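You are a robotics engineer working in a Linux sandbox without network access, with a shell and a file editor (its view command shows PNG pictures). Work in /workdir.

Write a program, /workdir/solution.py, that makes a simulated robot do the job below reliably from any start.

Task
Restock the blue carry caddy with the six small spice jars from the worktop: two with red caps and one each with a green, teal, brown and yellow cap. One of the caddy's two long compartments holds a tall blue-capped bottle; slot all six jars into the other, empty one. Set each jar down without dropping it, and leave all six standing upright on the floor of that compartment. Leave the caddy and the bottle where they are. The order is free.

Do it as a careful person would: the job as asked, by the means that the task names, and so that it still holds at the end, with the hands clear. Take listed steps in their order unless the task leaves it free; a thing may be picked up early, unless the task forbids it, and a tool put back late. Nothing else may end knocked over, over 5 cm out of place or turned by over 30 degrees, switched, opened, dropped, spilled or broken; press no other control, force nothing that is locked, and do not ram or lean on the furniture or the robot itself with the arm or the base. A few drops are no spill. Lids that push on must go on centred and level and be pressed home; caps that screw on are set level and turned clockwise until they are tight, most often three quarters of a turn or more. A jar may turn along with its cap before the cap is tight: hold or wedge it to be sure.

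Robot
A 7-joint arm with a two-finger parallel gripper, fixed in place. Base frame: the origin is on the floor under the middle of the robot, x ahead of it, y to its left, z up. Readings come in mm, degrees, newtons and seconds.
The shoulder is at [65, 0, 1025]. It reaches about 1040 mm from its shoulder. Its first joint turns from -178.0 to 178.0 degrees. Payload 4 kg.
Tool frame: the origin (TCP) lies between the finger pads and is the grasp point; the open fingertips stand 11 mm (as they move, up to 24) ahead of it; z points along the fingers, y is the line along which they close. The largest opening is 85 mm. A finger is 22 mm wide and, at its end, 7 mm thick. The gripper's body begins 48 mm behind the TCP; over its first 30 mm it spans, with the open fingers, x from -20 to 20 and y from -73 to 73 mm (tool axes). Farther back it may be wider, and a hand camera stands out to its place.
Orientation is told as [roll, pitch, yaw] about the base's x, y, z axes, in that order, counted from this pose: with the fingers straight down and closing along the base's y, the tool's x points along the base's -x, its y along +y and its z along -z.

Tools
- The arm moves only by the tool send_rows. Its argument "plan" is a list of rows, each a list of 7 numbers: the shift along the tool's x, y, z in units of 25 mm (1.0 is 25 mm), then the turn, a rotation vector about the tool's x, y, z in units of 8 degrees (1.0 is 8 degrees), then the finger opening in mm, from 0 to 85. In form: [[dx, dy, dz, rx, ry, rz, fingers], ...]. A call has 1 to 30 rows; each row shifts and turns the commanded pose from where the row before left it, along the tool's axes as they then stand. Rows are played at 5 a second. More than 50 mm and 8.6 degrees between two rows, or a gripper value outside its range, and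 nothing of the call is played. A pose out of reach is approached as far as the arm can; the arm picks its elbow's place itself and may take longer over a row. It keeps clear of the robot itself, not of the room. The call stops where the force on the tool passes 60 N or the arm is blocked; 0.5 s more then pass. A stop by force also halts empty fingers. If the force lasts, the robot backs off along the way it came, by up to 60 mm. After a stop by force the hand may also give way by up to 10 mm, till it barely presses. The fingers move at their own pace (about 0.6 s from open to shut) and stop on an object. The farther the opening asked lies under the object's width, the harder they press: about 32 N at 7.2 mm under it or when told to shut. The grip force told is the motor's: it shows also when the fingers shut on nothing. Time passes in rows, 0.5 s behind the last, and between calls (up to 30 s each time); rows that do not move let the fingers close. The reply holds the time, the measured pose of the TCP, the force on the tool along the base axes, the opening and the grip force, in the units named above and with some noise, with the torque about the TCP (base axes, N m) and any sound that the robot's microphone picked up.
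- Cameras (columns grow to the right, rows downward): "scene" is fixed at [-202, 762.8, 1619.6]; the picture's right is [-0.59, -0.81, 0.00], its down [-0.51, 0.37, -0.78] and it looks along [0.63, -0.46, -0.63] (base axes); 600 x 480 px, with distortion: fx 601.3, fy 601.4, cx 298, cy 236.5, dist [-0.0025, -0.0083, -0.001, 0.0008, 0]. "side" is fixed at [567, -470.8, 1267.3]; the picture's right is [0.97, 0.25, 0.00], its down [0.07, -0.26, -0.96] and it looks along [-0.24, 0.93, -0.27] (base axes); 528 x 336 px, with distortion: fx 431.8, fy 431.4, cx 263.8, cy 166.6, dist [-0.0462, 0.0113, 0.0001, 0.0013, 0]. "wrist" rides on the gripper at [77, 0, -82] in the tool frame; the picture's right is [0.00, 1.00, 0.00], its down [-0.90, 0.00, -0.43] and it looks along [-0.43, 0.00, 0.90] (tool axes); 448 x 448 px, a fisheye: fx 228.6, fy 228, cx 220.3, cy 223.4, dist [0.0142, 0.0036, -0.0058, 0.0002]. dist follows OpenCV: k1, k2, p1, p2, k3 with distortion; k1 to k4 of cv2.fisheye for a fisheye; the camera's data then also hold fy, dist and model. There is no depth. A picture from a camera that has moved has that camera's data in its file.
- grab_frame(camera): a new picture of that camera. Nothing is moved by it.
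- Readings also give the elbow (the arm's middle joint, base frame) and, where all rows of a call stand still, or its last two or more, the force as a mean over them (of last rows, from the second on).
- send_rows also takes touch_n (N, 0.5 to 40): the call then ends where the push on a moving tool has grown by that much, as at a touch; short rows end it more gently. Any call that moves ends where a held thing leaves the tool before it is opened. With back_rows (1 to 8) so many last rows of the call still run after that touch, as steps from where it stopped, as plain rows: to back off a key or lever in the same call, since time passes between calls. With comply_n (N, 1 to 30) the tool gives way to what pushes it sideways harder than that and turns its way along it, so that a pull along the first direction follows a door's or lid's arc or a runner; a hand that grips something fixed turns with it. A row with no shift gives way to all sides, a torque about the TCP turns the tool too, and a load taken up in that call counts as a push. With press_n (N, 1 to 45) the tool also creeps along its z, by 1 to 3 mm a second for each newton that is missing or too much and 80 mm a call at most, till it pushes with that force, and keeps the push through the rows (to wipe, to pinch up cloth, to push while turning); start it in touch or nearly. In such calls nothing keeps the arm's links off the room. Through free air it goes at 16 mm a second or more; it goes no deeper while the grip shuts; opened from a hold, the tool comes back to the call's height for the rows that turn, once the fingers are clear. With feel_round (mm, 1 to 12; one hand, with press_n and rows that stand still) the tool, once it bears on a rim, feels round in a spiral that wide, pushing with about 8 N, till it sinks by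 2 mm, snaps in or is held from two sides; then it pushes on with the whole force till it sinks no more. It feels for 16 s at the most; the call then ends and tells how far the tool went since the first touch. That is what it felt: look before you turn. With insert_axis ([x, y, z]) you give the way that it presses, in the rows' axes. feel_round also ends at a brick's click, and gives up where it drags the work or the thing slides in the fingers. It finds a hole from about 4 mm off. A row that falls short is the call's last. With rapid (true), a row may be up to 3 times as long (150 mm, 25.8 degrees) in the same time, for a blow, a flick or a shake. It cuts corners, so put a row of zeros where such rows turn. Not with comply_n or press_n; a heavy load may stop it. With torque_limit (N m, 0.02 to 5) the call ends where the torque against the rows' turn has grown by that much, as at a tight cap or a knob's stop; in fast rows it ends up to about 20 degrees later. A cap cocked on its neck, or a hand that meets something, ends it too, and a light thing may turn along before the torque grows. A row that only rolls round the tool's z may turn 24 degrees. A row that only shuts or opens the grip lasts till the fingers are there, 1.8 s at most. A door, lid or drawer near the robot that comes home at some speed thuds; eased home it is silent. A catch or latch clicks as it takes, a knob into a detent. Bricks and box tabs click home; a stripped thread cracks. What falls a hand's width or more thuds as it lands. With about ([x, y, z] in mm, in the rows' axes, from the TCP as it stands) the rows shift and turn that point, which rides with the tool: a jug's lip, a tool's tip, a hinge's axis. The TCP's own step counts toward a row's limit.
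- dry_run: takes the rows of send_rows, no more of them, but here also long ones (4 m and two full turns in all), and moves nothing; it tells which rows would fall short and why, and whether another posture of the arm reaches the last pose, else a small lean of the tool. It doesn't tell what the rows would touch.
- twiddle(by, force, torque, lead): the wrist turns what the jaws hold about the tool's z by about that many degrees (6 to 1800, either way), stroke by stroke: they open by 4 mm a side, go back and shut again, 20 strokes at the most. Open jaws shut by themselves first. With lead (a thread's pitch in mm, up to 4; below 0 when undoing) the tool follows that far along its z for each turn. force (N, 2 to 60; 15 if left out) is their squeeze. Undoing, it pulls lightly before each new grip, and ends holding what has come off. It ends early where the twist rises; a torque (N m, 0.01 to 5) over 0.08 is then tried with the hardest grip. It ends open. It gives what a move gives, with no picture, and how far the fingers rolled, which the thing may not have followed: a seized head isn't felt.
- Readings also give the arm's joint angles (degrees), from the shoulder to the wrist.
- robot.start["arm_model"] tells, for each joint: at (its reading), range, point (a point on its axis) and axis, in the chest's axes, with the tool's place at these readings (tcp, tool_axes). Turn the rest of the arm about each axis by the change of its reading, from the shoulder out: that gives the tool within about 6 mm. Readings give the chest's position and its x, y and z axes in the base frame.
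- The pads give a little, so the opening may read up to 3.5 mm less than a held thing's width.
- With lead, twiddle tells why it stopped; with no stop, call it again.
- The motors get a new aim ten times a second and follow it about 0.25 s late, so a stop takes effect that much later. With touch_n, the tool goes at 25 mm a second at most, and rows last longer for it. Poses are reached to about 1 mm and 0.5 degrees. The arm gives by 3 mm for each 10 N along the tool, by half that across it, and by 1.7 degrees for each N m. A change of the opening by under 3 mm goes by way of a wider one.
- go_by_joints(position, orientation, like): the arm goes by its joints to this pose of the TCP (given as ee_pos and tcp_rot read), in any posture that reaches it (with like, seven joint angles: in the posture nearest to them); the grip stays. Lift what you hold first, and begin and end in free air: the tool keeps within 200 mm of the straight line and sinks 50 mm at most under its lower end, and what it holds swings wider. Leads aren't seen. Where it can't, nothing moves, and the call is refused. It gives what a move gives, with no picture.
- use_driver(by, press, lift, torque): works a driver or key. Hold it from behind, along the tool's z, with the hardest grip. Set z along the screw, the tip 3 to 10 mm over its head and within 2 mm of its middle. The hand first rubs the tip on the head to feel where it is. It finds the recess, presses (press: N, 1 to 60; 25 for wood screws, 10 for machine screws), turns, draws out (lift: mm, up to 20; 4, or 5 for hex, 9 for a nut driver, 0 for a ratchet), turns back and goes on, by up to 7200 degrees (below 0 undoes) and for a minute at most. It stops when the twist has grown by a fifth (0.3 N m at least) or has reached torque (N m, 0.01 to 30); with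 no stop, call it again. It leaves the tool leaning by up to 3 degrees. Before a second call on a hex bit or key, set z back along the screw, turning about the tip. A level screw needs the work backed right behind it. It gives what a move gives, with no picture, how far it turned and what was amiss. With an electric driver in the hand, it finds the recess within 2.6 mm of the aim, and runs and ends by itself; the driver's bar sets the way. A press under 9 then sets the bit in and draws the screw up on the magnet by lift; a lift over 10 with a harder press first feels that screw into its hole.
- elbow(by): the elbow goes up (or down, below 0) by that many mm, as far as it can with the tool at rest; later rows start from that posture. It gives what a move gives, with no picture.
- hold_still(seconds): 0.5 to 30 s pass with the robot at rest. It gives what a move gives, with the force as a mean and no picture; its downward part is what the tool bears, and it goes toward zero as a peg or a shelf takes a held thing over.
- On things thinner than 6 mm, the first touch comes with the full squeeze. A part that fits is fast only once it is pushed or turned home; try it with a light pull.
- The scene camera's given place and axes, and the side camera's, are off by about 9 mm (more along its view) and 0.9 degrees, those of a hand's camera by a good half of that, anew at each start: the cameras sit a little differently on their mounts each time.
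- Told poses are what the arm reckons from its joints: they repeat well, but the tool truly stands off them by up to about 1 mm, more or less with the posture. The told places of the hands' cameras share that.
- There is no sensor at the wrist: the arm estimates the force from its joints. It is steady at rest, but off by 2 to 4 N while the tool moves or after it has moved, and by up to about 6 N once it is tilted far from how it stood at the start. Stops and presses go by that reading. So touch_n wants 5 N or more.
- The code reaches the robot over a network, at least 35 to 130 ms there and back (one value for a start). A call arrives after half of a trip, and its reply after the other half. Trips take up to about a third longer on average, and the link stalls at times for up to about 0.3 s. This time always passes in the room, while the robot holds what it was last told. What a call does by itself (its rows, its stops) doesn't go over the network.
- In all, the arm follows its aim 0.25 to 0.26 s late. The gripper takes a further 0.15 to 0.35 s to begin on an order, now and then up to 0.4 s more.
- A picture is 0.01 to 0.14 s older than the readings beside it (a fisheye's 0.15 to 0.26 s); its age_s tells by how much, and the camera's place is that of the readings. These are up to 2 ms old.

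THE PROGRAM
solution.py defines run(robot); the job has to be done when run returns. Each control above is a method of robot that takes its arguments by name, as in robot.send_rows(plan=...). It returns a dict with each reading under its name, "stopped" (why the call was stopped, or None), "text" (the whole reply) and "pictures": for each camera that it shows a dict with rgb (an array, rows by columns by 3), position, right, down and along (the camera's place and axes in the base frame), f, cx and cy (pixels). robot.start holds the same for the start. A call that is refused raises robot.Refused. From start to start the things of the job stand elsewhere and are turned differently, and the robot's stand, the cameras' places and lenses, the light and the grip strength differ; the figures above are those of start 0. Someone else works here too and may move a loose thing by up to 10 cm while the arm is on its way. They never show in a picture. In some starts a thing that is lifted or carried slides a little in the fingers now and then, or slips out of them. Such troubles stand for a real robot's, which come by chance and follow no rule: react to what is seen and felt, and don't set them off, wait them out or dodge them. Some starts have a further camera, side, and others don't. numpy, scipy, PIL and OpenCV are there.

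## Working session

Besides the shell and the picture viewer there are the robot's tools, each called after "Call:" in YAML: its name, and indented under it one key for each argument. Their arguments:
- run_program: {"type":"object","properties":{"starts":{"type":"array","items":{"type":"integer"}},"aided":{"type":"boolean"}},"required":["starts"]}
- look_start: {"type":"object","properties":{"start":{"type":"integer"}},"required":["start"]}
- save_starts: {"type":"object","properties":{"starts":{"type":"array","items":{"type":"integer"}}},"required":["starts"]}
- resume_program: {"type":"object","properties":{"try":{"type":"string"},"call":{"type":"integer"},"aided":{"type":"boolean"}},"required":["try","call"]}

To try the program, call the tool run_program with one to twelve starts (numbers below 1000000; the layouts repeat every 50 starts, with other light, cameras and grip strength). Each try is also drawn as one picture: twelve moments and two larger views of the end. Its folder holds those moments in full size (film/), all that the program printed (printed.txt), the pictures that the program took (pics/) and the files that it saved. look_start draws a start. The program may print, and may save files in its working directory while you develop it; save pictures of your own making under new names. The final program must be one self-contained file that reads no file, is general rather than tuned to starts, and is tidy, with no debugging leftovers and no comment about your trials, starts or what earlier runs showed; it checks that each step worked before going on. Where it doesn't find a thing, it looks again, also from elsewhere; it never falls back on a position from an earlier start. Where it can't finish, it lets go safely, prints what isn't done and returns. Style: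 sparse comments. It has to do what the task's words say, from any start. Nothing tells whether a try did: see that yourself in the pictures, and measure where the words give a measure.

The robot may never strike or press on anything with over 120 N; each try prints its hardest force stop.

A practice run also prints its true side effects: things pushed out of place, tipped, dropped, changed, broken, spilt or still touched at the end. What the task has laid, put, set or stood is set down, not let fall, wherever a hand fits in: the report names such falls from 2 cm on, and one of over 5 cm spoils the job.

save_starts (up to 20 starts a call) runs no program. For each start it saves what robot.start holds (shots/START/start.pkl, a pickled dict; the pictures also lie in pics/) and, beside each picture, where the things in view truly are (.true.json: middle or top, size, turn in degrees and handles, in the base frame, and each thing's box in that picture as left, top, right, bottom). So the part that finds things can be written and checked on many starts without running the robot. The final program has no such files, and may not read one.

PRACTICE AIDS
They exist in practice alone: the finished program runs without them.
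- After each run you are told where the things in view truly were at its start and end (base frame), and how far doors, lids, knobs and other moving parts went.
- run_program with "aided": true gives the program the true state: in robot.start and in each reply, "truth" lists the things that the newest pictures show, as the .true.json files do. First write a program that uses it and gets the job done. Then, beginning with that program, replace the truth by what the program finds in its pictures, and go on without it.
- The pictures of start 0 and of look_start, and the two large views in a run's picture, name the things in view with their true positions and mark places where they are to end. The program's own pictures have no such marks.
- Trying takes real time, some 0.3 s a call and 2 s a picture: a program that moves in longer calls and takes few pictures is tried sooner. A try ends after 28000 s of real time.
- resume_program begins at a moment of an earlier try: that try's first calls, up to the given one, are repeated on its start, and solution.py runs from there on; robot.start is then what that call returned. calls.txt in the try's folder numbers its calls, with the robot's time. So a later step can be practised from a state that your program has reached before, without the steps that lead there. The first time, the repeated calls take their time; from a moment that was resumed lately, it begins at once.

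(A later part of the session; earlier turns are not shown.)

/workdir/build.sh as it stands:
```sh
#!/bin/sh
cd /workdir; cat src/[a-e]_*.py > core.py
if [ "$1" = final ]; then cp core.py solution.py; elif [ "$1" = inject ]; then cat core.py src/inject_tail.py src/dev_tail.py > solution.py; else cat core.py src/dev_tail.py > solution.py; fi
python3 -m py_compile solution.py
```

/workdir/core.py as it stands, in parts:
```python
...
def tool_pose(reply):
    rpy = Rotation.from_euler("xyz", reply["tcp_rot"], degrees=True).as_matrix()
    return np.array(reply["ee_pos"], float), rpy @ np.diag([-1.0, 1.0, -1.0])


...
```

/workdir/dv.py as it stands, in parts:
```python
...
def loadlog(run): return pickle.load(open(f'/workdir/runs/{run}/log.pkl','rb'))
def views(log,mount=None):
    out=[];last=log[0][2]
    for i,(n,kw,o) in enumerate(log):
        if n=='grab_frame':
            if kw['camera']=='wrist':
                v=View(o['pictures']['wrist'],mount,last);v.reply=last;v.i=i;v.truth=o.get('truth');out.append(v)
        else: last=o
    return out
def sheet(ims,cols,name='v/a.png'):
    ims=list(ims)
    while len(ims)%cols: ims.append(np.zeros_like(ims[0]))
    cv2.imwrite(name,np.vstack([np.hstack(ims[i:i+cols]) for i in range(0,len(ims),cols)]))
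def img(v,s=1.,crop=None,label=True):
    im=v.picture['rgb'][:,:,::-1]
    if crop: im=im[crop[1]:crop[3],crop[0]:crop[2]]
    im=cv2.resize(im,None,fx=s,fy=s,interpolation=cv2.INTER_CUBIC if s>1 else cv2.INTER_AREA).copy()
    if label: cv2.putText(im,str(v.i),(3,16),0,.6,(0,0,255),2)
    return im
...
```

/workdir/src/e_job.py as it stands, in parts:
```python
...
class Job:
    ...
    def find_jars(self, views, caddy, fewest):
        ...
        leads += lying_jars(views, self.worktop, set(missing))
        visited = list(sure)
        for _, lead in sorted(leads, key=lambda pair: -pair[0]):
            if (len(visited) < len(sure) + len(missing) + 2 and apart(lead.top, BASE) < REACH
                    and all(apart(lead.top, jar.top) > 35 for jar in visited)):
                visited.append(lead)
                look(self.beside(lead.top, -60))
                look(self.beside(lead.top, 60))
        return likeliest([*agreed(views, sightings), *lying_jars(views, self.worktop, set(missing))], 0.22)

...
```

Call:
run_program:
  starts: [123402,500004,777725,31430,90034,654336,222238,410011,868617,999923,345639,71208]

```text
start 123402: the program ran to its end; ended at 262 s after 126 calls; force stops 0; side effects: none; picture: runs/011_start123402/film.png
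truly, at the start (base frame, mm): spice jar middle [462.0, -16.0, 960.0], turned 99.0 degrees; caddy top [550.0, -212.0, 914.0], turned 0.0 degrees; spice jar middle [547.0, -48.0, 960.0], turned -42.0 degrees; spice jar middle [593.0, 333.0, 960.0], turned -175.0 degrees; spice jar middle [375.0, 152.0, 960.0], turned -65.0 degrees; spice jar middle [434.0, 327.0, 960.0], turned -159.0 degrees; spice jar middle [605.0, 418.0, 960.0], turned 166.0 degrees; lid middle [462.0, -16.0, 1004.0], turned 99.0 degrees; lid middle [547.0, -48.0, 1004.0], turned -42.0 degrees; lid middle [375.0, 152.0, 1004.0], turned -65.0 degrees; lid middle [550.0, -329.0, 1141.0], turned -90.0 degrees; carry caddy middle [550.0, -270.0, 1015.0], turned 0.0 degrees; vinegar bottle middle [550.0, -329.0, 1030.0], turned -90.0 degrees; grind nut of the pepper mill middle [657.0, -50.0, 941.0], turned to 135.0 degrees (shut 0.0, open 270.0); head of the pepper mill middle [690.0, -50.0, 941.0], turned to -0.0 degrees (shut 0.0, open 360.0); lid middle [434.0, 327.0, 1004.0], turned -159.0 degrees
truly, at the end (base frame, mm): spice jar middle [495.0, -193.0, 964.0], turned 152.0 degrees; spice jar middle [461.0, -231.0, 964.0], turned -74.0 degrees; spice jar middle [611.0, -215.0, 964.0], turned 109.0 degrees; spice jar middle [422.0, -192.0, 964.0], turned 121.0 degrees; spice jar middle [550.0, -232.0, 964.0], turned 29.0 degrees; spice jar middle [671.0, -222.0, 964.0], turned 41.0 degrees; lid middle [550.0, -329.0, 1141.0], turned -90.0 degrees; lid middle [550.0, -232.0, 1008.0], turned 29.0 degrees; lid middle [495.0, -193.0, 1008.0], turned 152.0 degrees; lid middle [461.0, -231.0, 1008.0], turned -74.0 degrees; vinegar bottle middle [550.0, -329.0, 1030.0], turned -90.0 degrees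; lid middle [611.0, -215.0, 1008.0], turned 109.0 degrees; lid middle [422.0, -192.0, 1008.0], turned 121.0 degrees; carry caddy middle [550.0, -270.0, 1015.0], turned 0.0 degrees; lid middle [671.0, -222.0, 1008.0], turned 41.0 degrees; grind nut of the pepper mill middle [657.0, -50.0, 941.0], turned to 135.0 degrees (shut 0.0, open 270.0)
truly, parts that move: grind nut of the pepper mill turns from 0 (shut) to 270 (open) degrees: 135 at the start, 135 to 135 on the way, 135 at the end; head of the pepper mill turns from 0 (shut) to 360 (open) degrees: -0 at the start, -0 to -0 on the way, -0 at the end; base unit drawer slides from 0 (shut) to 475 (open) mm: 0 at the start, 0 to 0 on the way, 0 at the end; top base unit drawer slides from 0 (shut) to 475 (open) mm: 0 at the start, 0 to 0 on the way, 0 at the end
All six jars stand in the caddy.

start 500004: the program ran to its end; ended at 255 s after 126 calls; force stops 0; side effects: none; picture: runs/011_start500004/film.png
truly, at the start (base frame, mm): spice jar middle [362.0, 184.0, 960.0], turned -91.0 degrees; spice jar middle [349.0, 339.0, 960.0], turned -110.0 degrees; spice jar middle [413.0, 279.0, 960.0], turned -37.0 degrees; spice jar middle [278.0, 483.0, 960.0], turned -172.0 degrees; spice jar middle [156.0, 539.0, 960.0], turned -114.0 degrees; spice jar middle [192.0, 425.0, 960.0], turned -57.0 degrees; lid middle [192.0, 425.0, 1004.0], turned -57.0 degrees; lid middle [278.0, 483.0, 1004.0], turned -172.0 degrees; lid middle [156.0, 539.0, 1004.0], turned -114.0 degrees; lid middle [349.0, 339.0, 1004.0], turned -110.0 degrees; lid middle [362.0, 184.0, 1004.0], turned -91.0 degrees; lid middle [413.0, 279.0, 1004.0], turned -37.0 degrees
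truly, at the end (base frame, mm): spice jar middle [473.0, 129.0, 964.0], turned 134.0 degrees; spice jar middle [524.0, 182.0, 964.0], turned -71.0 degrees; spice jar middle [588.0, 190.0, 964.0], turned -41.0 degrees; spice jar middle [620.0, 245.0, 964.0], turned 145.0 degrees; spice jar middle [668.0, 284.0, 964.0], turned 153.0 degrees; spice jar middle [526.0, 128.0, 964.0], turned 118.0 degrees; lid middle [657.0, 121.0, 1141.0], turned -45.0 degrees; lid middle [588.0, 190.0, 1008.0], turned -41.0 degrees; lid middle [526.0, 128.0, 1008.0], turned 118.0 degrees; lid middle [524.0, 182.0, 1008.0], turned -71.0 degrees; vinegar bottle middle [657.0, 121.0, 1030.0], turned -45.0 degrees; lid middle [620.0, 245.0, 1008.0], turned 145.0 degrees; lid middle [473.0, 129.0, 1008.0], turned 134.0 degrees; carry caddy middle [615.0, 163.0, 1015.0], turned 45.0 degrees; lid middle [668.0, 284.0, 1008.0], turned 153.0 degrees; grind nut of the pepper mill middle [535.0, 394.0, 941.0], turned to 135.0 degrees (shut 0.0, open 270.0)
truly, parts that move: grind nut of the pepper mill turns from 0 (shut) to 270 (open) degrees: 135 at the start, 135 to 135 on the way, 135 at the end; head of the pepper mill turns from 0 (shut) to 360 (open) degrees: -0 at the start, -0 to -0 on the way, -0 at the end; base unit drawer slides from 0 (shut) to 475 (open) mm: 0 at the start, 0 to 0 on the way, 0 at the end
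All six jars stand in the caddy.

start 777725: the program ran to its end; ended at 263 s after 126 calls; force stops 0; side effects: none; picture: runs/011_start777725/film.png
truly, at the start (base frame, mm): spice jar middle [431.0, 427.0, 960.0], turned -145.0 degrees; caddy top [574.0, 204.0, 914.0], turned 45.0 degrees; spice jar middle [429.0, 316.0, 960.0], turned -125.0 degrees; spice jar middle [220.0, 310.0, 960.0], turned -86.0 degrees; spice jar middle [339.0, 367.0, 960.0], turned 118.0 degrees; spice jar middle [72.0, 472.0, 960.0], turned 50.0 degrees; spice jar middle [311.0, 451.0, 960.0], turned 54.0 degrees; lid middle [429.0, 316.0, 1004.0], turned -125.0 degrees; lid middle [220.0, 310.0, 1004.0], turned -86.0 degrees; lid middle [339.0, 367.0, 1004.0], turned 118.0 degrees; lid middle [657.0, 122.0, 1141.0], turned -45.0 degrees; carry caddy middle [615.0, 163.0, 1015.0], turned 45.0 degrees; vinegar bottle middle [657.0, 122.0, 1030.0], turned -45.0 degrees; lid middle [431.0, 427.0, 1004.0], turned -145.0 degrees; lid middle [311.0, 451.0, 1004.0], turned 54.0 degrees; grind nut of the pepper mill middle [535.0, 394.0, 941.0], turned to 135.0 degrees (shut 0.0, open 270.0)
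truly, at the end (base frame, mm): spice jar middle [666.0, 283.0, 964.0], turned 154.0 degrees; spice jar middle [588.0, 190.0, 964.0], turned 109.0 degrees; spice jar middle [472.0, 129.0, 964.0], turned 109.0 degrees; spice jar middle [524.0, 180.0, 964.0], turned 155.0 degrees; spice jar middle [528.0, 130.0, 964.0], turned -143.0 degrees; spice jar middle [620.0, 244.0, 964.0], turned -36.0 degrees; lid middle [657.0, 122.0, 1141.0], turned -45.0 degrees; lid middle [588.0, 190.0, 1008.0], turned 109.0 degrees; lid middle [528.0, 130.0, 1008.0], turned -143.0 degrees; lid middle [524.0, 180.0, 1008.0], turned 155.0 degrees; vinegar bottle middle [657.0, 122.0, 1030.0], turned -45.0 degrees; lid middle [620.0, 244.0, 1008.0], turned -36.0 degrees; lid middle [472.0, 129.0, 1008.0], turned 109.0 degrees; carry caddy middle [615.0, 163.0, 1015.0], turned 45.0 degrees; lid middle [666.0, 283.0, 1008.0], turned 154.0 degrees; grind nut of the pepper mill middle [535.0, 394.0, 941.0], turned to 135.0 degrees (shut 0.0, open 270.0)
truly, parts that move: grind nut of the pepper mill turns from 0 (shut) to 270 (open) degrees: 135 at the start, 135 to 135 on the way, 135 at the end; head of the pepper mill turns from 0 (shut) to 360 (open) degrees: -0 at the start, -0 to -0 on the way, -0 at the end; base unit drawer slides from 0 (shut) to 475 (open) mm: 0 at the start, 0 to 0 on the way, 0 at the end; second top base unit drawer slides from 0 (shut) to 475 (open) mm: 0 at the start, 0 to 0 on the way, 0 at the end
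All six jars stand in the caddy.

start 31430: the program ran to its end; ended at 273 s after 130 calls; force stops 0; side effects: none; picture: runs/011_start31430/film.png
truly, at the start (base frame, mm): spice jar middle [423.0, 301.0, 960.0], turned -85.0 degrees; spice jar middle [374.0, 470.0, 960.0], turned -43.0 degrees; spice jar middle [363.0, 163.0, 960.0], turned -106.0 degrees; spice jar middle [239.0, 291.0, 960.0], turned 82.0 degrees; spice jar middle [418.0, 406.0, 960.0], turned 15.0 degrees; spice jar middle [309.0, 425.0, 960.0], turned 128.0 degrees; lid middle [309.0, 425.0, 1004.0], turned 128.0 degrees; lid middle [239.0, 291.0, 1004.0], turned 82.0 degrees; lid middle [374.0, 470.0, 1004.0], turned -43.0 degrees; lid middle [418.0, 406.0, 1004.0], turned 15.0 degrees; lid middle [423.0, 301.0, 1004.0], turned -85.0 degrees; lid middle [363.0, 163.0, 1004.0], turned -106.0 degrees; grind nut of the pepper mill middle [571.0, 359.0, 941.0], turned to 135.0 degrees (shut 0.0, open 270.0); base unit drawer middle [379.0, 450.0, 780.0], slid to 0.0 (shut 0.0, open 475.0); head of the pepper mill middle [594.0, 382.0, 941.0], turned to -0.0 degrees (shut 0.0, open 360.0); glass mixing bowl middle [537.0, 608.0, 963.0], turned -45.0 degrees
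truly, at the end (base frame, mm): spice jar middle [560.0, 93.0, 964.0], turned 133.0 degrees; spice jar middle [703.0, 247.0, 964.0], turned -86.0 degrees; spice jar middle [560.0, 147.0, 964.0], turned 47.0 degrees; spice jar middle [508.0, 93.0, 964.0], turned -84.0 degrees; spice jar middle [655.0, 209.0, 964.0], turned -37.0 degrees; spice jar middle [623.0, 153.0, 964.0], turned -21.0 degrees; lid middle [692.0, 86.0, 1141.0], turned -45.0 degrees; lid middle [623.0, 153.0, 1008.0], turned -21.0 degrees; lid middle [560.0, 147.0, 1008.0], turned 47.0 degrees; lid middle [560.0, 93.0, 1008.0], turned 133.0 degrees; vinegar bottle middle [692.0, 86.0, 1030.0], turned -45.0 degrees; lid middle [655.0, 209.0, 1008.0], turned -37.0 degrees; lid middle [508.0, 93.0, 1008.0], turned -84.0 degrees; carry caddy middle [650.0, 128.0, 1015.0], turned 45.0 degrees; lid middle [703.0, 247.0, 1008.0], turned -86.0 degrees; grind nut of the pepper mill middle [571.0, 359.0, 941.0], turned to 135.0 degrees (shut 0.0, open 270.0)
truly, parts that move: grind nut of the pepper mill turns from 0 (shut) to 270 (open) degrees: 135 at the start, 135 to 135 on the way, 135 at the end; base unit drawer slides from 0 (shut) to 475 (open) mm: 0 at the start, 0 to 0 on the way, 0 at the end; head of the pepper mill turns from 0 (shut) to 360 (open) degrees: -0 at the start, -0 to -0 on the way, -0 at the end
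All six jars stand in the caddy.

start 90034: the program ran to its end; ended at 261 s after 125 calls; force stops 0; side effects: none; picture: runs/011_start90034/film.png
truly, at the start (base frame, mm): spice jar middle [334.0, 217.0, 960.0], turned 28.0 degrees; caddy top [574.0, 204.0, 914.0], turned 45.0 degrees; spice jar middle [504.0, 302.0, 960.0], turned -171.0 degrees; spice jar middle [191.0, 467.0, 960.0], turned -127.0 degrees; spice jar middle [409.0, 255.0, 960.0], turned -22.0 degrees; spice jar middle [302.0, 535.0, 960.0], turned 101.0 degrees; spice jar middle [134.0, 396.0, 960.0], turned -107.0 degrees; lid middle [334.0, 217.0, 1004.0], turned 28.0 degrees; lid middle [409.0, 255.0, 1004.0], turned -22.0 degrees; lid middle [504.0, 302.0, 1004.0], turned -171.0 degrees; lid middle [657.0, 122.0, 1141.0], turned -45.0 degrees; carry caddy middle [615.0, 163.0, 1015.0], turned 45.0 degrees; lid middle [134.0, 396.0, 1004.0], turned -107.0 degrees; vinegar bottle middle [657.0, 122.0, 1030.0], turned -45.0 degrees; lid middle [191.0, 467.0, 1004.0], turned -127.0 degrees; grind nut of the pepper mill middle [535.0, 394.0, 941.0], turned to 135.0 degrees (shut 0.0, open 270.0)
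truly, at the end (base frame, mm): spice jar middle [469.0, 127.0, 964.0], turned 127.0 degrees; spice jar middle [618.0, 243.0, 964.0], turned -137.0 degrees; spice jar middle [588.0, 189.0, 964.0], turned 58.0 degrees; spice jar middle [527.0, 128.0, 964.0], turned 175.0 degrees; spice jar middle [667.0, 283.0, 964.0], turned 23.0 degrees; spice jar middle [524.0, 180.0, 964.0], turned -98.0 degrees; lid middle [657.0, 122.0, 1141.0], turned -45.0 degrees; lid middle [588.0, 189.0, 1008.0], turned 58.0 degrees; lid middle [527.0, 128.0, 1008.0], turned 175.0 degrees; lid middle [524.0, 180.0, 1008.0], turned -98.0 degrees; vinegar bottle middle [657.0, 122.0, 1030.0], turned -45.0 degrees; lid middle [618.0, 243.0, 1008.0], turned -137.0 degrees; lid middle [469.0, 127.0, 1008.0], turned 127.0 degrees; carry caddy middle [615.0, 163.0, 1015.0], turned 45.0 degrees; lid middle [667.0, 283.0, 1008.0], turned 23.0 degrees; grind nut of the pepper mill middle [535.0, 394.0, 941.0], turned to 135.0 degrees (shut 0.0, open 270.0)
truly, parts that move: grind nut of the pepper mill turns from 0 (shut) to 270 (open) degrees: 135 at the start, 135 to 135 on the way, 135 at the end; head of the pepper mill turns from 0 (shut) to 360 (open) degrees: -0 at the start, -0 to -0 on the way, -0 at the end
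All six jars stand in the caddy.

start 654336: the program ran to its end; ended at 251 s after 126 calls; force stops 0; side effects: none; picture: runs/011_start654336/film.png
truly, at the start (base frame, mm): spice jar middle [298.0, 320.0, 960.0], turned -125.0 degrees; caddy top [609.0, 240.0, 914.0], turned 45.0 degrees; spice jar middle [399.0, 393.0, 960.0], turned -85.0 degrees; spice jar middle [219.0, 393.0, 960.0], turned -160.0 degrees; spice jar middle [447.0, 448.0, 960.0], turned 82.0 degrees; spice jar middle [356.0, 247.0, 960.0], turned -15.0 degrees; spice jar middle [336.0, 558.0, 960.0], turned -13.0 degrees; lid middle [356.0, 247.0, 1004.0], turned -15.0 degrees; lid middle [298.0, 320.0, 1004.0], turned -125.0 degrees; lid middle [399.0, 393.0, 1004.0], turned -85.0 degrees; lid middle [219.0, 393.0, 1004.0], turned -160.0 degrees; lid middle [447.0, 448.0, 1004.0], turned 82.0 degrees; lid middle [692.0, 157.0, 1141.0], turned -45.0 degrees; carry caddy middle [650.0, 198.0, 1015.0], turned 45.0 degrees; vinegar bottle middle [692.0, 157.0, 1030.0], turned -45.0 degrees; lid middle [336.0, 558.0, 1004.0], turned -13.0 degrees
truly, at the end (base frame, mm): spice jar middle [559.0, 219.0, 964.0], turned -87.0 degrees; spice jar middle [622.0, 225.0, 964.0], turned 142.0 degrees; spice jar middle [561.0, 163.0, 964.0], turned 15.0 degrees; spice jar middle [655.0, 280.0, 964.0], turned 28.0 degrees; spice jar middle [508.0, 164.0, 964.0], turned -155.0 degrees; spice jar middle [702.0, 317.0, 964.0], turned -81.0 degrees; lid middle [692.0, 157.0, 1141.0], turned -45.0 degrees; lid middle [622.0, 225.0, 1008.0], turned 142.0 degrees; lid middle [561.0, 163.0, 1008.0], turned 15.0 degrees; lid middle [559.0, 219.0, 1008.0], turned -87.0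 degrees; vinegar bottle middle [692.0, 157.0, 1030.0], turned -45.0 degrees; lid middle [655.0, 280.0, 1008.0], turned 28.0 degrees; lid middle [508.0, 164.0, 1008.0], turned -155.0 degrees; carry caddy middle [650.0, 198.0, 1015.0], turned 45.0 degrees; lid middle [702.0, 317.0, 1008.0], turned -81.0 degrees; grind nut of the pepper mill middle [571.0, 430.0, 941.0], turned to 135.0 degrees (shut 0.0, open 270.0)
truly, parts that move: grind nut of the pepper mill turns from 0 (shut) to 270 (open) degrees: 135 at the start, 135 to 135 on the way, 135 at the end; head of the pepper mill turns from 0 (shut) to 360 (open) degrees: -0 at the start, -0 to -0 on the way, -0 at the end; base unit drawer slides from 0 (shut) to 475 (open) mm: 0 at the start, 0 to 0 on the way, 0 at the end; second top base unit drawer slides from 0 (shut) to 475 (open) mm: 0 at the start, 0 to 0 on the way, 0 at the end
All six jars stand in the caddy.

start 222238: the program ran to its end; ended at 255 s after 125 calls; force stops 0; side effects: none; picture: runs/011_start222238/film.png
truly, at the start (base frame, mm): spice jar middle [459.0, 339.0, 960.0], turned 169.0 degrees; spice jar middle [307.0, 398.0, 960.0], turned -146.0 degrees; spice jar middle [260.0, 539.0, 960.0], turned -165.0 degrees; spice jar middle [578.0, 371.0, 960.0], turned -147.0 degrees; spice jar middle [162.0, 568.0, 960.0], turned 177.0 degrees; spice jar middle [398.0, 459.0, 960.0], turned -92.0 degrees; lid middle [307.0, 398.0, 1004.0], turned -146.0 degrees; lid middle [459.0, 339.0, 1004.0], turned 169.0 degrees; lid middle [398.0, 459.0, 1004.0], turned -92.0 degrees; lid middle [260.0, 539.0, 1004.0], turned -165.0 degrees; lid middle [162.0, 568.0, 1004.0], turned 177.0 degrees; lid middle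 [578.0, 371.0, 1004.0], turned -147.0 degrees
truly, at the end (base frame, mm): spice jar middle [595.0, 252.0, 964.0], turned 79.0 degrees; spice jar middle [543.0, 199.0, 964.0], turned 171.0 degrees; spice jar middle [658.0, 260.0, 964.0], turned 66.0 degrees; spice jar middle [737.0, 354.0, 964.0], turned -124.0 degrees; spice jar middle [690.0, 315.0, 964.0], turned 94.0 degrees; spice jar middle [598.0, 200.0, 964.0], turned 152.0 degrees; lid middle [727.0, 192.0, 1141.0], turned -45.0 degrees; lid middle [598.0, 200.0, 1008.0], turned 152.0 degrees; lid middle [595.0, 252.0, 1008.0], turned 79.0 degrees; lid middle [658.0, 260.0, 1008.0], turned 66.0 degrees; lid middle [543.0, 199.0, 1008.0], turned 171.0 degrees; vinegar bottle middle [727.0, 192.0, 1030.0], turned -45.0 degrees; lid middle [690.0, 315.0, 1008.0], turned 94.0 degrees; carry caddy middle [686.0, 234.0, 1015.0], turned 45.0 degrees; lid middle [737.0, 354.0, 1008.0], turned -124.0 degrees; grind nut of the pepper mill middle [606.0, 465.0, 941.0], turned to 135.0 degrees (shut 0.0, open 270.0)
truly, parts that move: grind nut of the pepper mill turns from 0 (shut) to 270 (open) degrees: 135 at the start, 135 to 135 on the way, 135 at the end; head of the pepper mill turns from 0 (shut) to 360 (open) degrees: -0 at the start, -0 to -0 on the way, -0 at the end; base unit drawer slides from 0 (shut) to 475 (open) mm: 0 at the start, 0 to 0 on the way, 0 at the end
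All six jars stand in the caddy.

start 410011: the program ran to its end; ended at 260 s after 126 calls; force stops 0; side effects: none; picture: runs/011_start410011/film.png
truly, at the start (base frame, mm): spice jar middle [218.0, 307.0, 960.0], turned -132.0 degrees; spice jar middle [408.0, 427.0, 960.0], turned -3.0 degrees; spice jar middle [244.0, 513.0, 960.0], turned 160.0 degrees; spice jar middle [293.0, 565.0, 960.0], turned 25.0 degrees; spice jar middle [264.0, 356.0, 960.0], turned 162.0 degrees; spice jar middle [168.0, 608.0, 960.0], turned -159.0 degrees; lid middle [621.0, 157.0, 1141.0], turned -45.0 degrees; vinegar bottle middle [621.0, 157.0, 1030.0], turned -45.0 degrees; carry caddy middle [580.0, 198.0, 1015.0], turned 45.0 degrees; lid middle [218.0, 307.0, 1004.0], turned -132.0 degrees; lid middle [264.0, 356.0, 1004.0], turned 162.0 degrees; lid middle [408.0, 427.0, 1004.0], turned -3.0 degrees; grind nut of the pepper mill middle [500.0, 429.0, 941.0], turned to 135.0 degrees (shut 0.0, open 270.0)
truly, at the end (base frame, mm): spice jar middle [437.0, 164.0, 964.0], turned 61.0 degrees; spice jar middle [551.0, 225.0, 964.0], turned -112.0 degrees; spice jar middle [489.0, 164.0, 964.0], turned 13.0 degrees; spice jar middle [582.0, 277.0, 964.0], turned -30.0 degrees; spice jar middle [488.0, 217.0, 964.0], turned -164.0 degrees; spice jar middle [632.0, 317.0, 964.0], turned 104.0 degrees; lid middle [621.0, 157.0, 1141.0], turned -45.0 degrees; lid middle [551.0, 225.0, 1008.0], turned -112.0 degrees; lid middle [489.0, 164.0, 1008.0], turned 13.0 degrees; lid middle [488.0, 217.0, 1008.0], turned -164.0 degrees; vinegar bottle middle [621.0, 157.0, 1030.0], turned -45.0 degrees; lid middle [582.0, 277.0, 1008.0], turned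 -30.0 degrees; lid middle [437.0, 164.0, 1008.0], turned 61.0 degrees; carry caddy middle [580.0, 198.0, 1015.0], turned 45.0 degrees; lid middle [632.0, 317.0, 1008.0], turned 104.0 degrees; grind nut of the pepper mill middle [500.0, 429.0, 941.0], turned to 135.0 degrees (shut 0.0, open 270.0)
truly, parts that move: grind nut of the pepper mill turns from 0 (shut) to 270 (open) degrees: 135 at the start, 135 to 135 on the way, 135 at the end; head of the pepper mill turns from 0 (shut) to 360 (open) degrees: -0 at the start, -0 to -0 on the way, -0 at the end; base unit drawer slides from 0 (shut) to 475 (open) mm: 0 at the start, 0 to 0 on the way, 0 at the end; second top base unit drawer slides from 0 (shut) to 475 (open) mm: 0 at the start, 0 to 0 on the way, 0 at the end
All six jars stand in the caddy.

start 868617: the program ran to its end; ended at 255 s after 126 calls; force stops 0; side effects: none; picture: runs/011_start868617/film.png
truly, at the start (base frame, mm): spice jar middle [467.0, 287.0, 960.0], turned 31.0 degrees; spice jar middle [533.0, 372.0, 960.0], turned -87.0 degrees; spice jar middle [337.0, 575.0, 960.0], turned 76.0 degrees; spice jar middle [348.0, 308.0, 960.0], turned -122.0 degrees; spice jar middle [305.0, 450.0, 960.0], turned 136.0 degrees; spice jar middle [463.0, 466.0, 960.0], turned -176.0 degrees; lid middle [305.0, 450.0, 1004.0], turned 136.0 degrees; lid middle [348.0, 308.0, 1004.0], turned -122.0 degrees; lid middle [337.0, 575.0, 1004.0], turned 76.0 degrees; lid middle [467.0, 287.0, 1004.0], turned 31.0 degrees; lid middle [463.0, 466.0, 1004.0], turned -176.0 degrees; lid middle [533.0, 372.0, 1004.0], turned -87.0 degrees
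truly, at the end (base frame, mm): spice jar middle [595.0, 181.0, 964.0], turned -90.0 degrees; spice jar middle [660.0, 189.0, 964.0], turned -161.0 degrees; spice jar middle [739.0, 281.0, 964.0], turned 4.0 degrees; spice jar middle [550.0, 107.0, 964.0], turned 168.0 degrees; spice jar middle [596.0, 127.0, 964.0], turned -17.0 degrees; spice jar middle [690.0, 242.0, 964.0], turned 133.0 degrees; lid middle [727.0, 122.0, 1141.0], turned -45.0 degrees; lid middle [660.0, 189.0, 1008.0], turned -161.0 degrees; lid middle [596.0, 127.0, 1008.0], turned -17.0 degrees; lid middle [595.0, 181.0, 1008.0], turned -90.0 degrees; lid middle [690.0, 242.0, 1008.0], turned 133.0 degrees; vinegar bottle middle [727.0, 122.0, 1030.0], turned -45.0 degrees; lid middle [550.0, 107.0, 1008.0], turned 168.0 degrees; carry caddy middle [686.0, 163.0, 1015.0], turned 45.0 degrees; lid middle [739.0, 281.0, 1008.0], turned 4.0 degrees; grind nut of the pepper mill middle [606.0, 394.0, 941.0], turned to 135.0 degrees (shut 0.0, open 270.0)
truly, parts that move: grind nut of the pepper mill turns from 0 (shut) to 270 (open) degrees: 135 at the start, 135 to 135 on the way, 135 at the end; head of the pepper mill turns from 0 (shut) to 360 (open) degrees: -0 at the start, -0 to -0 on the way, -0 at the end; base unit drawer slides from 0 (shut) to 475 (open) mm: 0 at the start, 0 to 0 on the way, 0 at the end
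All six jars stand in the caddy.

start 999923: the program ran to its end; ended at 256 s after 125 calls; force stops 0; side effects: none; picture: runs/011_start999923/film.png
truly, at the start (base frame, mm): spice jar middle [343.0, 313.0, 960.0], turned -123.0 degrees; caddy top [538.0, 239.0, 914.0], turned 45.0 degrees; spice jar middle [395.0, 417.0, 960.0], turned 138.0 degrees; spice jar middle [125.0, 450.0, 960.0], turned 18.0 degrees; spice jar middle [319.0, 513.0, 960.0], turned -152.0 degrees; spice jar middle [244.0, 394.0, 960.0], turned -68.0 degrees; spice jar middle [196.0, 333.0, 960.0], turned -83.0 degrees; lid middle [343.0, 313.0, 1004.0], turned -123.0 degrees; lid middle [196.0, 333.0, 1004.0], turned -83.0 degrees; lid middle [244.0, 394.0, 1004.0], turned -68.0 degrees; lid middle [395.0, 417.0, 1004.0], turned 138.0 degrees; lid middle [621.0, 157.0, 1141.0], turned -45.0 degrees; lid middle [125.0, 450.0, 1004.0], turned 18.0 degrees; lid middle [319.0, 513.0, 1004.0], turned -152.0 degrees; carry caddy middle [580.0, 198.0, 1015.0], turned 45.0 degrees; vinegar bottle middle [621.0, 157.0, 1030.0], turned -45.0 degrees
truly, at the end (base frame, mm): spice jar middle [490.0, 216.0, 964.0], turned -69.0 degrees; spice jar middle [584.0, 280.0, 964.0], turned 69.0 degrees; spice jar middle [550.0, 224.0, 964.0], turned -167.0 degrees; spice jar middle [633.0, 318.0, 964.0], turned 128.0 degrees; spice jar middle [491.0, 163.0, 964.0], turned 113.0 degrees; spice jar middle [437.0, 162.0, 964.0], turned 105.0 degrees; lid middle [621.0, 157.0, 1141.0], turned -45.0 degrees; lid middle [550.0, 224.0, 1008.0], turned -167.0 degrees; lid middle [490.0, 216.0, 1008.0], turned -69.0 degrees; lid middle [491.0, 163.0, 1008.0], turned 113.0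 degrees; vinegar bottle middle [621.0, 157.0, 1030.0], turned -45.0 degrees; lid middle [584.0, 280.0, 1008.0], turned 69.0 degrees; lid middle [437.0, 162.0, 1008.0], turned 105.0 degrees; carry caddy middle [580.0, 198.0, 1015.0], turned 45.0 degrees; lid middle [633.0, 318.0, 1008.0], turned 128.0 degrees; grind nut of the pepper mill middle [500.0, 429.0, 941.0], turned to 135.0 degrees (shut 0.0, open 270.0)
truly, parts that move: head of the pepper mill turns from 0 (shut) to 360 (open) degrees: -0 at the start, -0 to -0 on the way, -0 at the end; grind nut of the pepper mill turns from 0 (shut) to 270 (open) degrees: 135 at the start, 135 to 135 on the way, 135 at the end; base unit drawer slides from 0 (shut) to 475 (open) mm: 0 at the start, 0 to 0 on the way, 0 at the end; second top base unit drawer slides from 0 (shut) to 475 (open) mm: 0 at the start, 0 to 0 on the way, 0 at the end
All six jars stand in the caddy.

start 345639: the program ran to its end; ended at 256 s after 126 calls; force stops 0; side effects: none; picture: runs/011_start345639/film.png
truly, at the start (base frame, mm): spice jar middle [509.0, 251.0, 960.0], turned -171.0 degrees; spice jar middle [610.0, 370.0, 960.0], turned 11.0 degrees; spice jar middle [321.0, 447.0, 960.0], turned -56.0 degrees; spice jar middle [455.0, 377.0, 960.0], turned -65.0 degrees; spice jar middle [187.0, 575.0, 960.0], turned -92.0 degrees; spice jar middle [349.0, 607.0, 960.0], turned 149.0 degrees; lid middle [509.0, 251.0, 1004.0], turned -171.0 degrees; lid middle [455.0, 377.0, 1004.0], turned -65.0 degrees; lid middle [321.0, 447.0, 1004.0], turned -56.0 degrees; lid middle [610.0, 370.0, 1004.0], turned 11.0 degrees; lid middle [763.0, 157.0, 1141.0], turned -45.0 degrees; carry caddy middle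 [721.0, 198.0, 1015.0], turned 45.0 degrees
truly, at the end (base frame, mm): spice jar middle [579.0, 163.0, 964.0], turned -123.0 degrees; spice jar middle [724.0, 279.0, 964.0], turned -1.0 degrees; spice jar middle [630.0, 217.0, 964.0], turned 160.0 degrees; spice jar middle [633.0, 164.0, 964.0], turned 169.0 degrees; spice jar middle [693.0, 224.0, 964.0], turned 158.0 degrees; spice jar middle [773.0, 316.0, 964.0], turned 79.0 degrees; lid middle [763.0, 157.0, 1141.0], turned -45.0 degrees; lid middle [632.0, 164.0, 1008.0], turned 169.0 degrees; lid middle [630.0, 217.0, 1008.0], turned 160.0 degrees; lid middle [579.0, 163.0, 1008.0], turned -123.0 degrees; lid middle [693.0, 224.0, 1008.0], turned 158.0 degrees; vinegar bottle middle [763.0, 157.0, 1030.0], turned -45.0 degrees; lid middle [724.0, 279.0, 1008.0], turned -1.0 degrees; carry caddy middle [721.0, 198.0, 1015.0], turned 45.0 degrees; lid middle [773.0, 316.0, 1008.0], turned 79.0 degrees; grind nut of the pepper mill middle [641.0, 430.0, 941.0], turned to 135.0 degrees (shut 0.0, open 270.0)
truly, parts that move: grind nut of the pepper mill turns from 0 (shut) to 270 (open) degrees: 135 at the start, 135 to 135 on the way, 135 at the end; head of the pepper mill turns from 0 (shut) to 360 (open) degrees: -0 at the start, -0 to -0 on the way, -0 at the end; base unit drawer slides from 0 (shut) to 475 (open) mm: 0 at the start, 0 to 0 on the way, 0 at the end
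All six jars stand in the caddy.

start 71208: the program ran to its end; ended at 257 s after 130 calls; force stops 0; side effects: none; picture: runs/011_start71208/film.png
truly, at the start (base frame, mm): spice jar middle [433.0, 371.0, 960.0], turned -66.0 degrees; spice jar middle [483.0, 489.0, 960.0], turned 115.0 degrees; spice jar middle [309.0, 628.0, 960.0], turned 123.0 degrees; spice jar middle [373.0, 424.0, 960.0], turned -17.0 degrees; spice jar middle [256.0, 544.0, 960.0], turned -150.0 degrees; spice jar middle [220.0, 739.0, 960.0], turned 171.0 degrees; lid middle [433.0, 371.0, 1004.0], turned -66.0 degrees; lid middle [692.0, 228.0, 1141.0], turned -45.0 degrees; lid middle [373.0, 424.0, 1004.0], turned -17.0 degrees; carry caddy middle [650.0, 269.0, 1015.0], turned 45.0 degrees; vinegar bottle middle [692.0, 228.0, 1030.0], turned -45.0 degrees; lid middle [483.0, 489.0, 1004.0], turned 115.0 degrees
truly, at the end (base frame, mm): spice jar middle [507.0, 234.0, 964.0], turned -91.0 degrees; spice jar middle [624.0, 296.0, 964.0], turned 33.0 degrees; spice jar middle [655.0, 351.0, 964.0], turned 56.0 degrees; spice jar middle [561.0, 289.0, 964.0], turned -63.0 degrees; spice jar middle [563.0, 233.0, 964.0], turned 83.0 degrees; spice jar middle [704.0, 390.0, 964.0], turned 87.0 degrees; lid middle [692.0, 228.0, 1141.0], turned -45.0 degrees; lid middle [624.0, 296.0, 1008.0], turned 33.0 degrees; lid middle [563.0, 233.0, 1008.0], turned 83.0 degrees; lid middle [561.0, 289.0, 1008.0], turned -63.0 degrees; vinegar bottle middle [692.0, 228.0, 1030.0], turned -45.0 degrees; lid middle [655.0, 351.0, 1008.0], turned 56.0 degrees; lid middle [507.0, 234.0, 1008.0], turned -91.0 degrees; carry caddy middle [650.0, 269.0, 1015.0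], turned 45.0 degrees; lid middle [704.0, 390.0, 1008.0], turned 87.0 degrees; grind nut of the pepper mill middle [571.0, 500.0, 941.0], turned to 135.0 degrees (shut 0.0, open 270.0)
truly, parts that move: grind nut of the pepper mill turns from 0 (shut) to 270 (open) degrees: 135 at the start, 135 to 135 on the way, 135 at the end; head of the pepper mill turns from 0 (shut) to 360 (open) degrees: -0 at the start, -0 to -0 on the way, -0 at the end; base unit drawer slides from 0 (shut) to 475 (open) mm: 0 at the start, 0 to 0 on the way, 0 at the end
All six jars stand in the caddy.
```

View /workdir/runs/011_start868617/film.png

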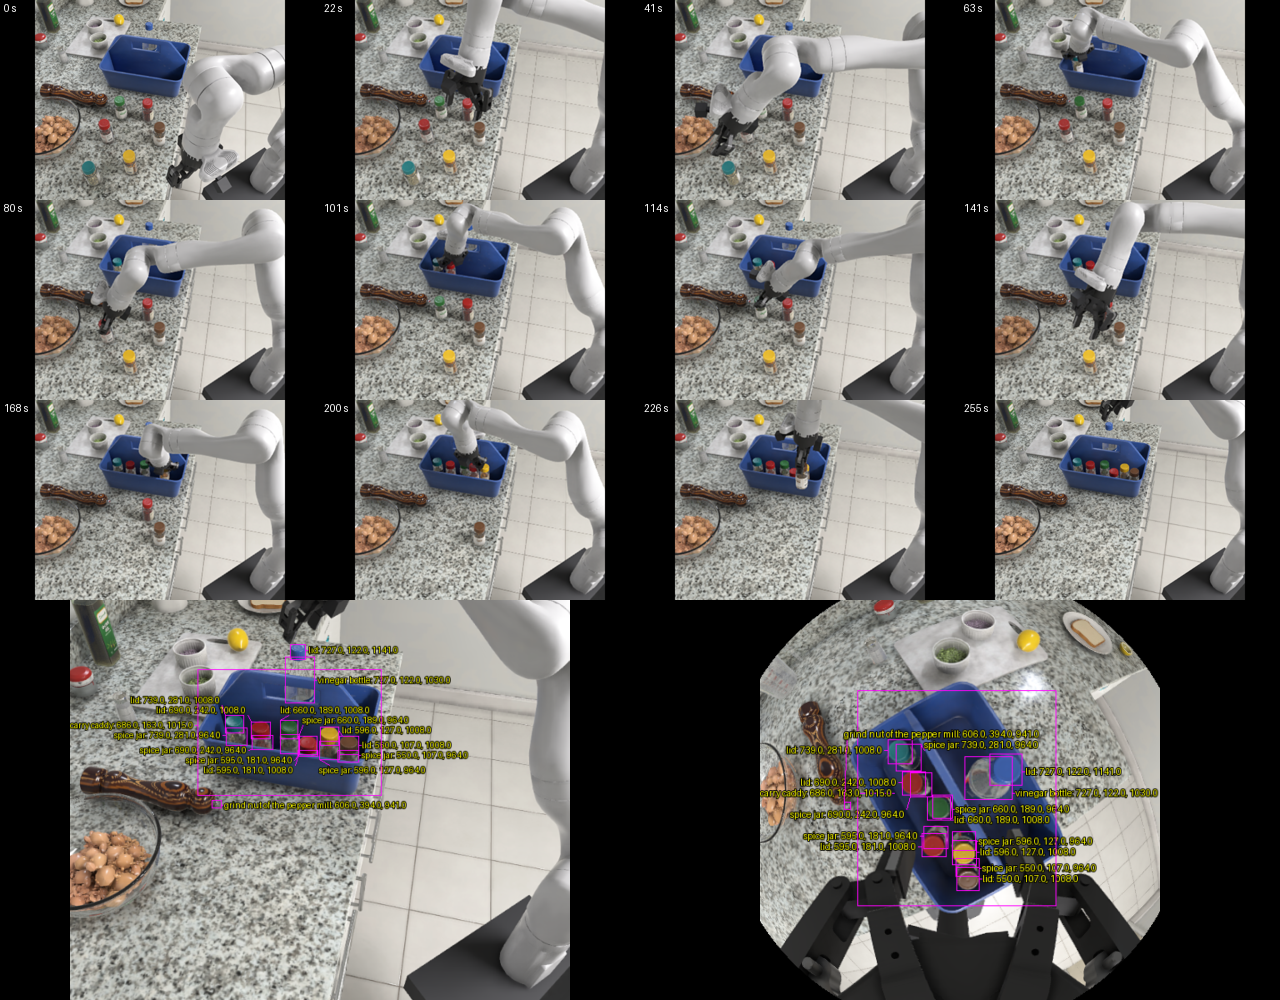

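```bash
cd /workdir && for d in runs/011_*; do echo $d $(cat $d/odd.txt 2>/dev/null | wc -l); done; cat runs/011_start868617/odd.txt | cut -c1-250; cat src/inject_tail.py; cat dv.py dv2.py
```

```text
runs/011_start123402 0
runs/011_start222238 0
runs/011_start31430 0
runs/011_start345639 0
runs/011_start410011 0
runs/011_start500004 0
runs/011_start654336 0
runs/011_start71208 0
runs/011_start777725 0
runs/011_start868617 0
runs/011_start90034 0
runs/011_start999923 0


MODES = ["topple", "topple", "drop_lift", "drop_swing", "moved", "slide", "caddy"]
_take, _put, _survey, _step = Job.take, Job.put, Job.survey, Job.step
_state = {}


def _setup(job):
    if not _state:
        rng = np.random.default_rng(int(job.arm.robot.start["pictures"]["scene"]["rgb"].astype(np.int64).sum()))
        order = list(rng.permutation(MODES)[:3])
        _state.update(rng=rng, plan=dict(zip(sorted(rng.permutation(7)[:3]), order)), n=-1)
        print("INJECT", {int(k): str(v) for k, v in _state["plan"].items()})


def _let_fall(arm, rows):
    rows = [list(r) for r in rows]
    for r in rows[-3:]:
        r[6] = 62.0
    arm.reply = arm.robot.send_rows(plan=rows[-30:])
    arm.reply = arm.robot.send_rows(plan=[[0.0] * 6 + [62.0]] * 5)
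    arm.rise(1170)
    arm.reply = arm.robot.send_rows(plan=[[0.0] * 7])


def step(self):
    _setup(self)
    _state["n"] += 1
    _state["mode"] = _state["plan"].get(_state["n"])
    rng = _state["rng"]
    if _state["mode"] == "moved":
        for jar in self.loose:
            for _ in range(20):
                top = jar.top + rng.uniform(30, 100) * heading(rng.uniform(0, 360))
                if rng.random() < 0.5 and gap_around(np.array([top - 10 * UP]), self.caddy, self.others(jar)) > 45:
                    jar.top = top
                    break
    return _step(self)


def take(self, jar, grip):
    if _state["mode"] == "slide" and jar.standing:
        up = _state["rng"].uniform(6, 13)
        ok = _take(self, jar, lambda: (grip()[0] + up * UP, grip()[1]))
        if ok:
            self.load.top = self.load.top + up * self.load.axis
            print("  injected slide", round(up, 1))
        return ok
    return _take(self, jar, grip)


def put(self, spot, lean):
    arm, rng, mode = self.arm, _state["rng"], _state["mode"]
    position, axes = arm.pose
    if mode == "topple":
        for _ in range(50):
            az = azimuth_of(position - BASE) + rng.uniform(-110, 110)
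            tilt = rng.choice([-38, 38])
            a = hand_axes(az, lean + tilt)
            p = position * [1, 1, 0] + (self.worktop + 108) * UP
            if -30 < lean + tilt < 60 and strain(p, a) < 8 and strain(p + CARRY * UP, a) < 8 and self.room((p, a)) > 15:
                arm.follow(swing(arm.pose, (p + CARRY * UP, a)), 30.0)
                arm.feel((p, a), 5.0, 8.0)
                _let_fall(arm, arm.still(3))
                break
    elif mode == "drop_lift":
        _let_fall(arm, arm.still(3))
    elif mode == "drop_swing":
        top = self.caddy.world([*spot, FLOOR_H + JAR_H])
        pose = self.carrying(top, hand_axes(best_grips(top, RELEASE, self.caddy, self.others(), [lean])[lean][1], lean))
        _let_fall(arm, arm.rows(self.route(pose)[:int(rng.integers(3, 7))], 30.0, False))
    elif mode == "caddy":
        old = self.caddy
        self.caddy = old.moved(rng.uniform(20, 60) * heading(rng.uniform(0, 360)), rng.uniform(-8, 8) * UP)
        for jar in self.placed:
            jar.top = self.caddy.world(old.local(jar.top))
    return _put(self, spot, lean)


def survey(self):
    _survey(self)
    print("  survey @", len(self.arm.robot.log), "placed", len(self.placed),
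          [(j.colour, j.top.round().astype(int).tolist(), round(azimuth_of(j.axis))) for j in self.loose if not j.standing], len(self.loose))


Job.take, Job.put, Job.survey, Job.step = take, put, survey, step
from core import *
import pickle
def loadlog(run): return pickle.load(open(f'/workdir/runs/{run}/log.pkl','rb'))
def views(log,mount=None):
    out=[];last=log[0][2]
    for i,(n,kw,o) in enumerate(log):
        if n=='grab_frame':
            if kw['camera']=='wrist':
                v=View(o['pictures']['wrist'],mount,last);v.reply=last;v.i=i;v.truth=o.get('truth');out.append(v)
        else: last=o
    return out
def sheet(ims,cols,name='v/a.png'):
    ims=list(ims)
    while len(ims)%cols: ims.append(np.zeros_like(ims[0]))
    cv2.imwrite(name,np.vstack([np.hstack(ims[i:i+cols]) for i in range(0,len(ims),cols)]))
def img(v,s=1.,crop=None,label=True):
    im=v.picture['rgb'][:,:,::-1]
    if crop: im=im[crop[1]:crop[3],crop[0]:crop[2]]
    im=cv2.resize(im,None,fx=s,fy=s,interpolation=cv2.INTER_CUBIC if s>1 else cv2.INTER_AREA).copy()
    if label: cv2.putText(im,str(v.i),(3,16),0,.6,(0,0,255),2)
    return im
def truemount(log):
    V=views(log,np.zeros(6))[:6];m=V[0].mount
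    T={}
    for v in V:
        for x in v.truth or []:
            if 'centre' in x: T[(x['name'],*x['centre'])]=x
    S=[j for v in V for j in standing_jars(v,1013,v.eye,450)]
    js=likeliest(list(agreed(V,S)),0.17);c=fit(V[1:3],rough_caddy(V[1:3],910),LEVEL,UP,(12,6,3))
    js,c=calibrate(V,m,js,face_empty_side(c,V[1:3]))
    return m,js,c
from dv import *
import re,os
def calib(run):
    f=f'v/c_{run}.pkl'
    if not os.path.exists(f): pickle.dump(truemount(loadlog(run)),open(f,'wb'))
    return pickle.load(open(f,'rb'))
def surveys(run):
    """(views, true jars) of each re-survey"""
    log=loadlog(run);m,js,c=calib(run);V=views(log,m)
    ends=[int(x) for x in re.findall(r'survey @ (\d+)',open(f'runs/{run}/printed.txt').read())]
    out=[]
    for e in ends[1:]:
        W=[]
        for v in [v for v in V if v.i<e][::-1]:
            if v.reply['ee_pos'][2]<1192 or abs(v.reply['opening']-58)>3: break
            W.insert(0,v)
        T={}
        for v in W:
            for x in v.truth or []:
                if x['name']=='lid' and 39 in x['size']: T[tuple(np.round(np.array(x['centre'])/8))]=x
        out.append((e,W,list(T.values()),c))
    return outcat: runs/011_start868617/odd.txt: No such file or directory
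```

```bash
cd /workdir && cat > t20.py <<'E'
from dv import *
import sys
log=loadlog('011_start868617')
prev=None
for i,(n,kw,o) in enumerate(log):
    if n=='send_rows':
        if prev is not None and prev==0 and kw['plan'][-1][6]>0:
            p,a=tool_pose(o); print(i,'release; gripped point',(p+10*a[:,2]).round(1))
        prev=kw['plan'][-1][6]
E
python3 t20.py; sed -i 's/\*lying_jars(views, self.worktop, set(missing))\], 0.22)/*lying_jars(views, self.worktop, set(missing))], 0.23)/' src/e_job.py; ./build.sh inject
```

```text
31 release; gripped point [ 737.3  281.8 1009.8]
48 release; gripped point [ 689.7  242.2 1008.8]
65 release; gripped point [ 658.5  188.  1008.6]
82 release; gripped point [ 595.6  126.7 1008.1]
99 release; gripped point [ 594.7  181.8 1008.3]
116 release; gripped point [ 542.3  126.6 1008.6]
```

```bash
cd /workdir && cat > t20.py <<'E'
from dv import *
import sys
log=loadlog('011_start868617')
for i,(n,kw,o) in enumerate(log):
    if i>=102:
        if n=='send_rows':
            print(i,len(kw['plan']),kw.get('touch_n'),o['clock'],o['ee_pos'],o['tcp_rot'],o['wrist_force'],o['opening'],o['grasp_force'],o['stopped'])
        else: print(i,n)
V=[v for v in views(log) if v.i>=103]
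sheet([img(v,1.) for v in V],3)
print([v.i for v in V])
E
python3 t20.py
```

```text
102 24 None 213.1 [348.5, 307.5, 1159.1] [0.0, 4.8, -95.6] [-1.1, 0.2, -0.5] 58.0 0.0 None
103 grab_frame
104 8 None 215.4 [348.5, 307.4, 1059.3] [0.0, 4.8, -95.6] [0.6, 0.2, 0.2] 58.0 0.1 None
105 grab_frame
106 1 None 216.3 [348.6, 307.7, 1049.8] [0.0, 4.8, -95.6] [-0.2, 0.1, -0.3] 58.0 0.0 None
107 8 9.0 218.5 [348.4, 307.4, 1014.4] [0.1, 5.2, -95.6] [-0.4, 0.1, 0.1] 58.0 0.1 None
108 1 None 220.4 [348.3, 307.4, 1014.7] [0.2, 5.2, -95.6] [-1.1, -1.4, -0.8] 38.5 23.4 None
109 11 None 223.2 [349.4, 307.5, 1159.5] [0.2, 5.2, -95.6] [0.0, -0.9, -2.1] 38.5 23.9 None
110 11 None 226.1 [473.2, 219.8, 1159.3] [0.1, 5.1, -136.4] [0.3, 0.5, -2.7] 38.5 24.3 None
111 grab_frame
112 9 None 228.8 [540.9, 127.9, 1159.3] [0.0, 4.7, -165.1] [-0.5, -0.7, -1.9] 38.5 23.5 None
113 grab_frame
114 23 9.0 234.3 [541.6, 128.0, 1048.8] [-0.3, 5.0, -165.2] [-0.4, 0.3, -1.7] 38.5 23.4 None
115 17 6.0 238.1 [541.4, 126.4, 1018.8] [0.2, 5.0, -165.2] [-0.6, -0.1, 0.5] 38.5 23.4 stopped in row 16: the force on the tool changed by as much as was asked; the commanded pose now lies on the row's line, as far along as the tool got
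116 1 None 239.3 [541.4, 126.4, 1018.6] [0.2, 5.0, -165.2] [-0.6, -0.4, -0.3] 47.5 0.1 None
117 9 None 241.7 [541.8, 126.5, 1160.0] [0.2, 5.0, -165.2] [-1.4, 0.3, -0.8] 47.5 0.1 None
118 grab_frame
119 4 None 243.3 [541.9, 126.7, 1168.2] [0.2, 5.0, -165.2] [-0.9, 0.4, -0.5] 47.5 0.1 None
120 1 None 244.5 [541.9, 126.7, 1168.2] [0.2, 5.0, -165.2] [-1.5, -0.9, -1.1] 58.5 0.1 None
121 11 None 247.3 [649.9, 153.8, 1246.2] [-0.3, 30.6, 159.7] [-0.1, 1.7, -0.9] 58.5 0.1 None
122 grab_frame
123 15 None 251.3 [649.4, 157.9, 1245.4] [0.2, 30.7, -130.3] [-0.9, 0.0, -0.4] 58.5 0.0 None
124 grab_frame
125 10 None 254.9 [650.5, 153.7, 1245.8] [0.1, 24.9, -165.0] [-0.6, 0.0, -0.1] 58.5 0.0 None
126 grab_frame
[103, 105, 111, 113, 118, 122, 124, 126]
```

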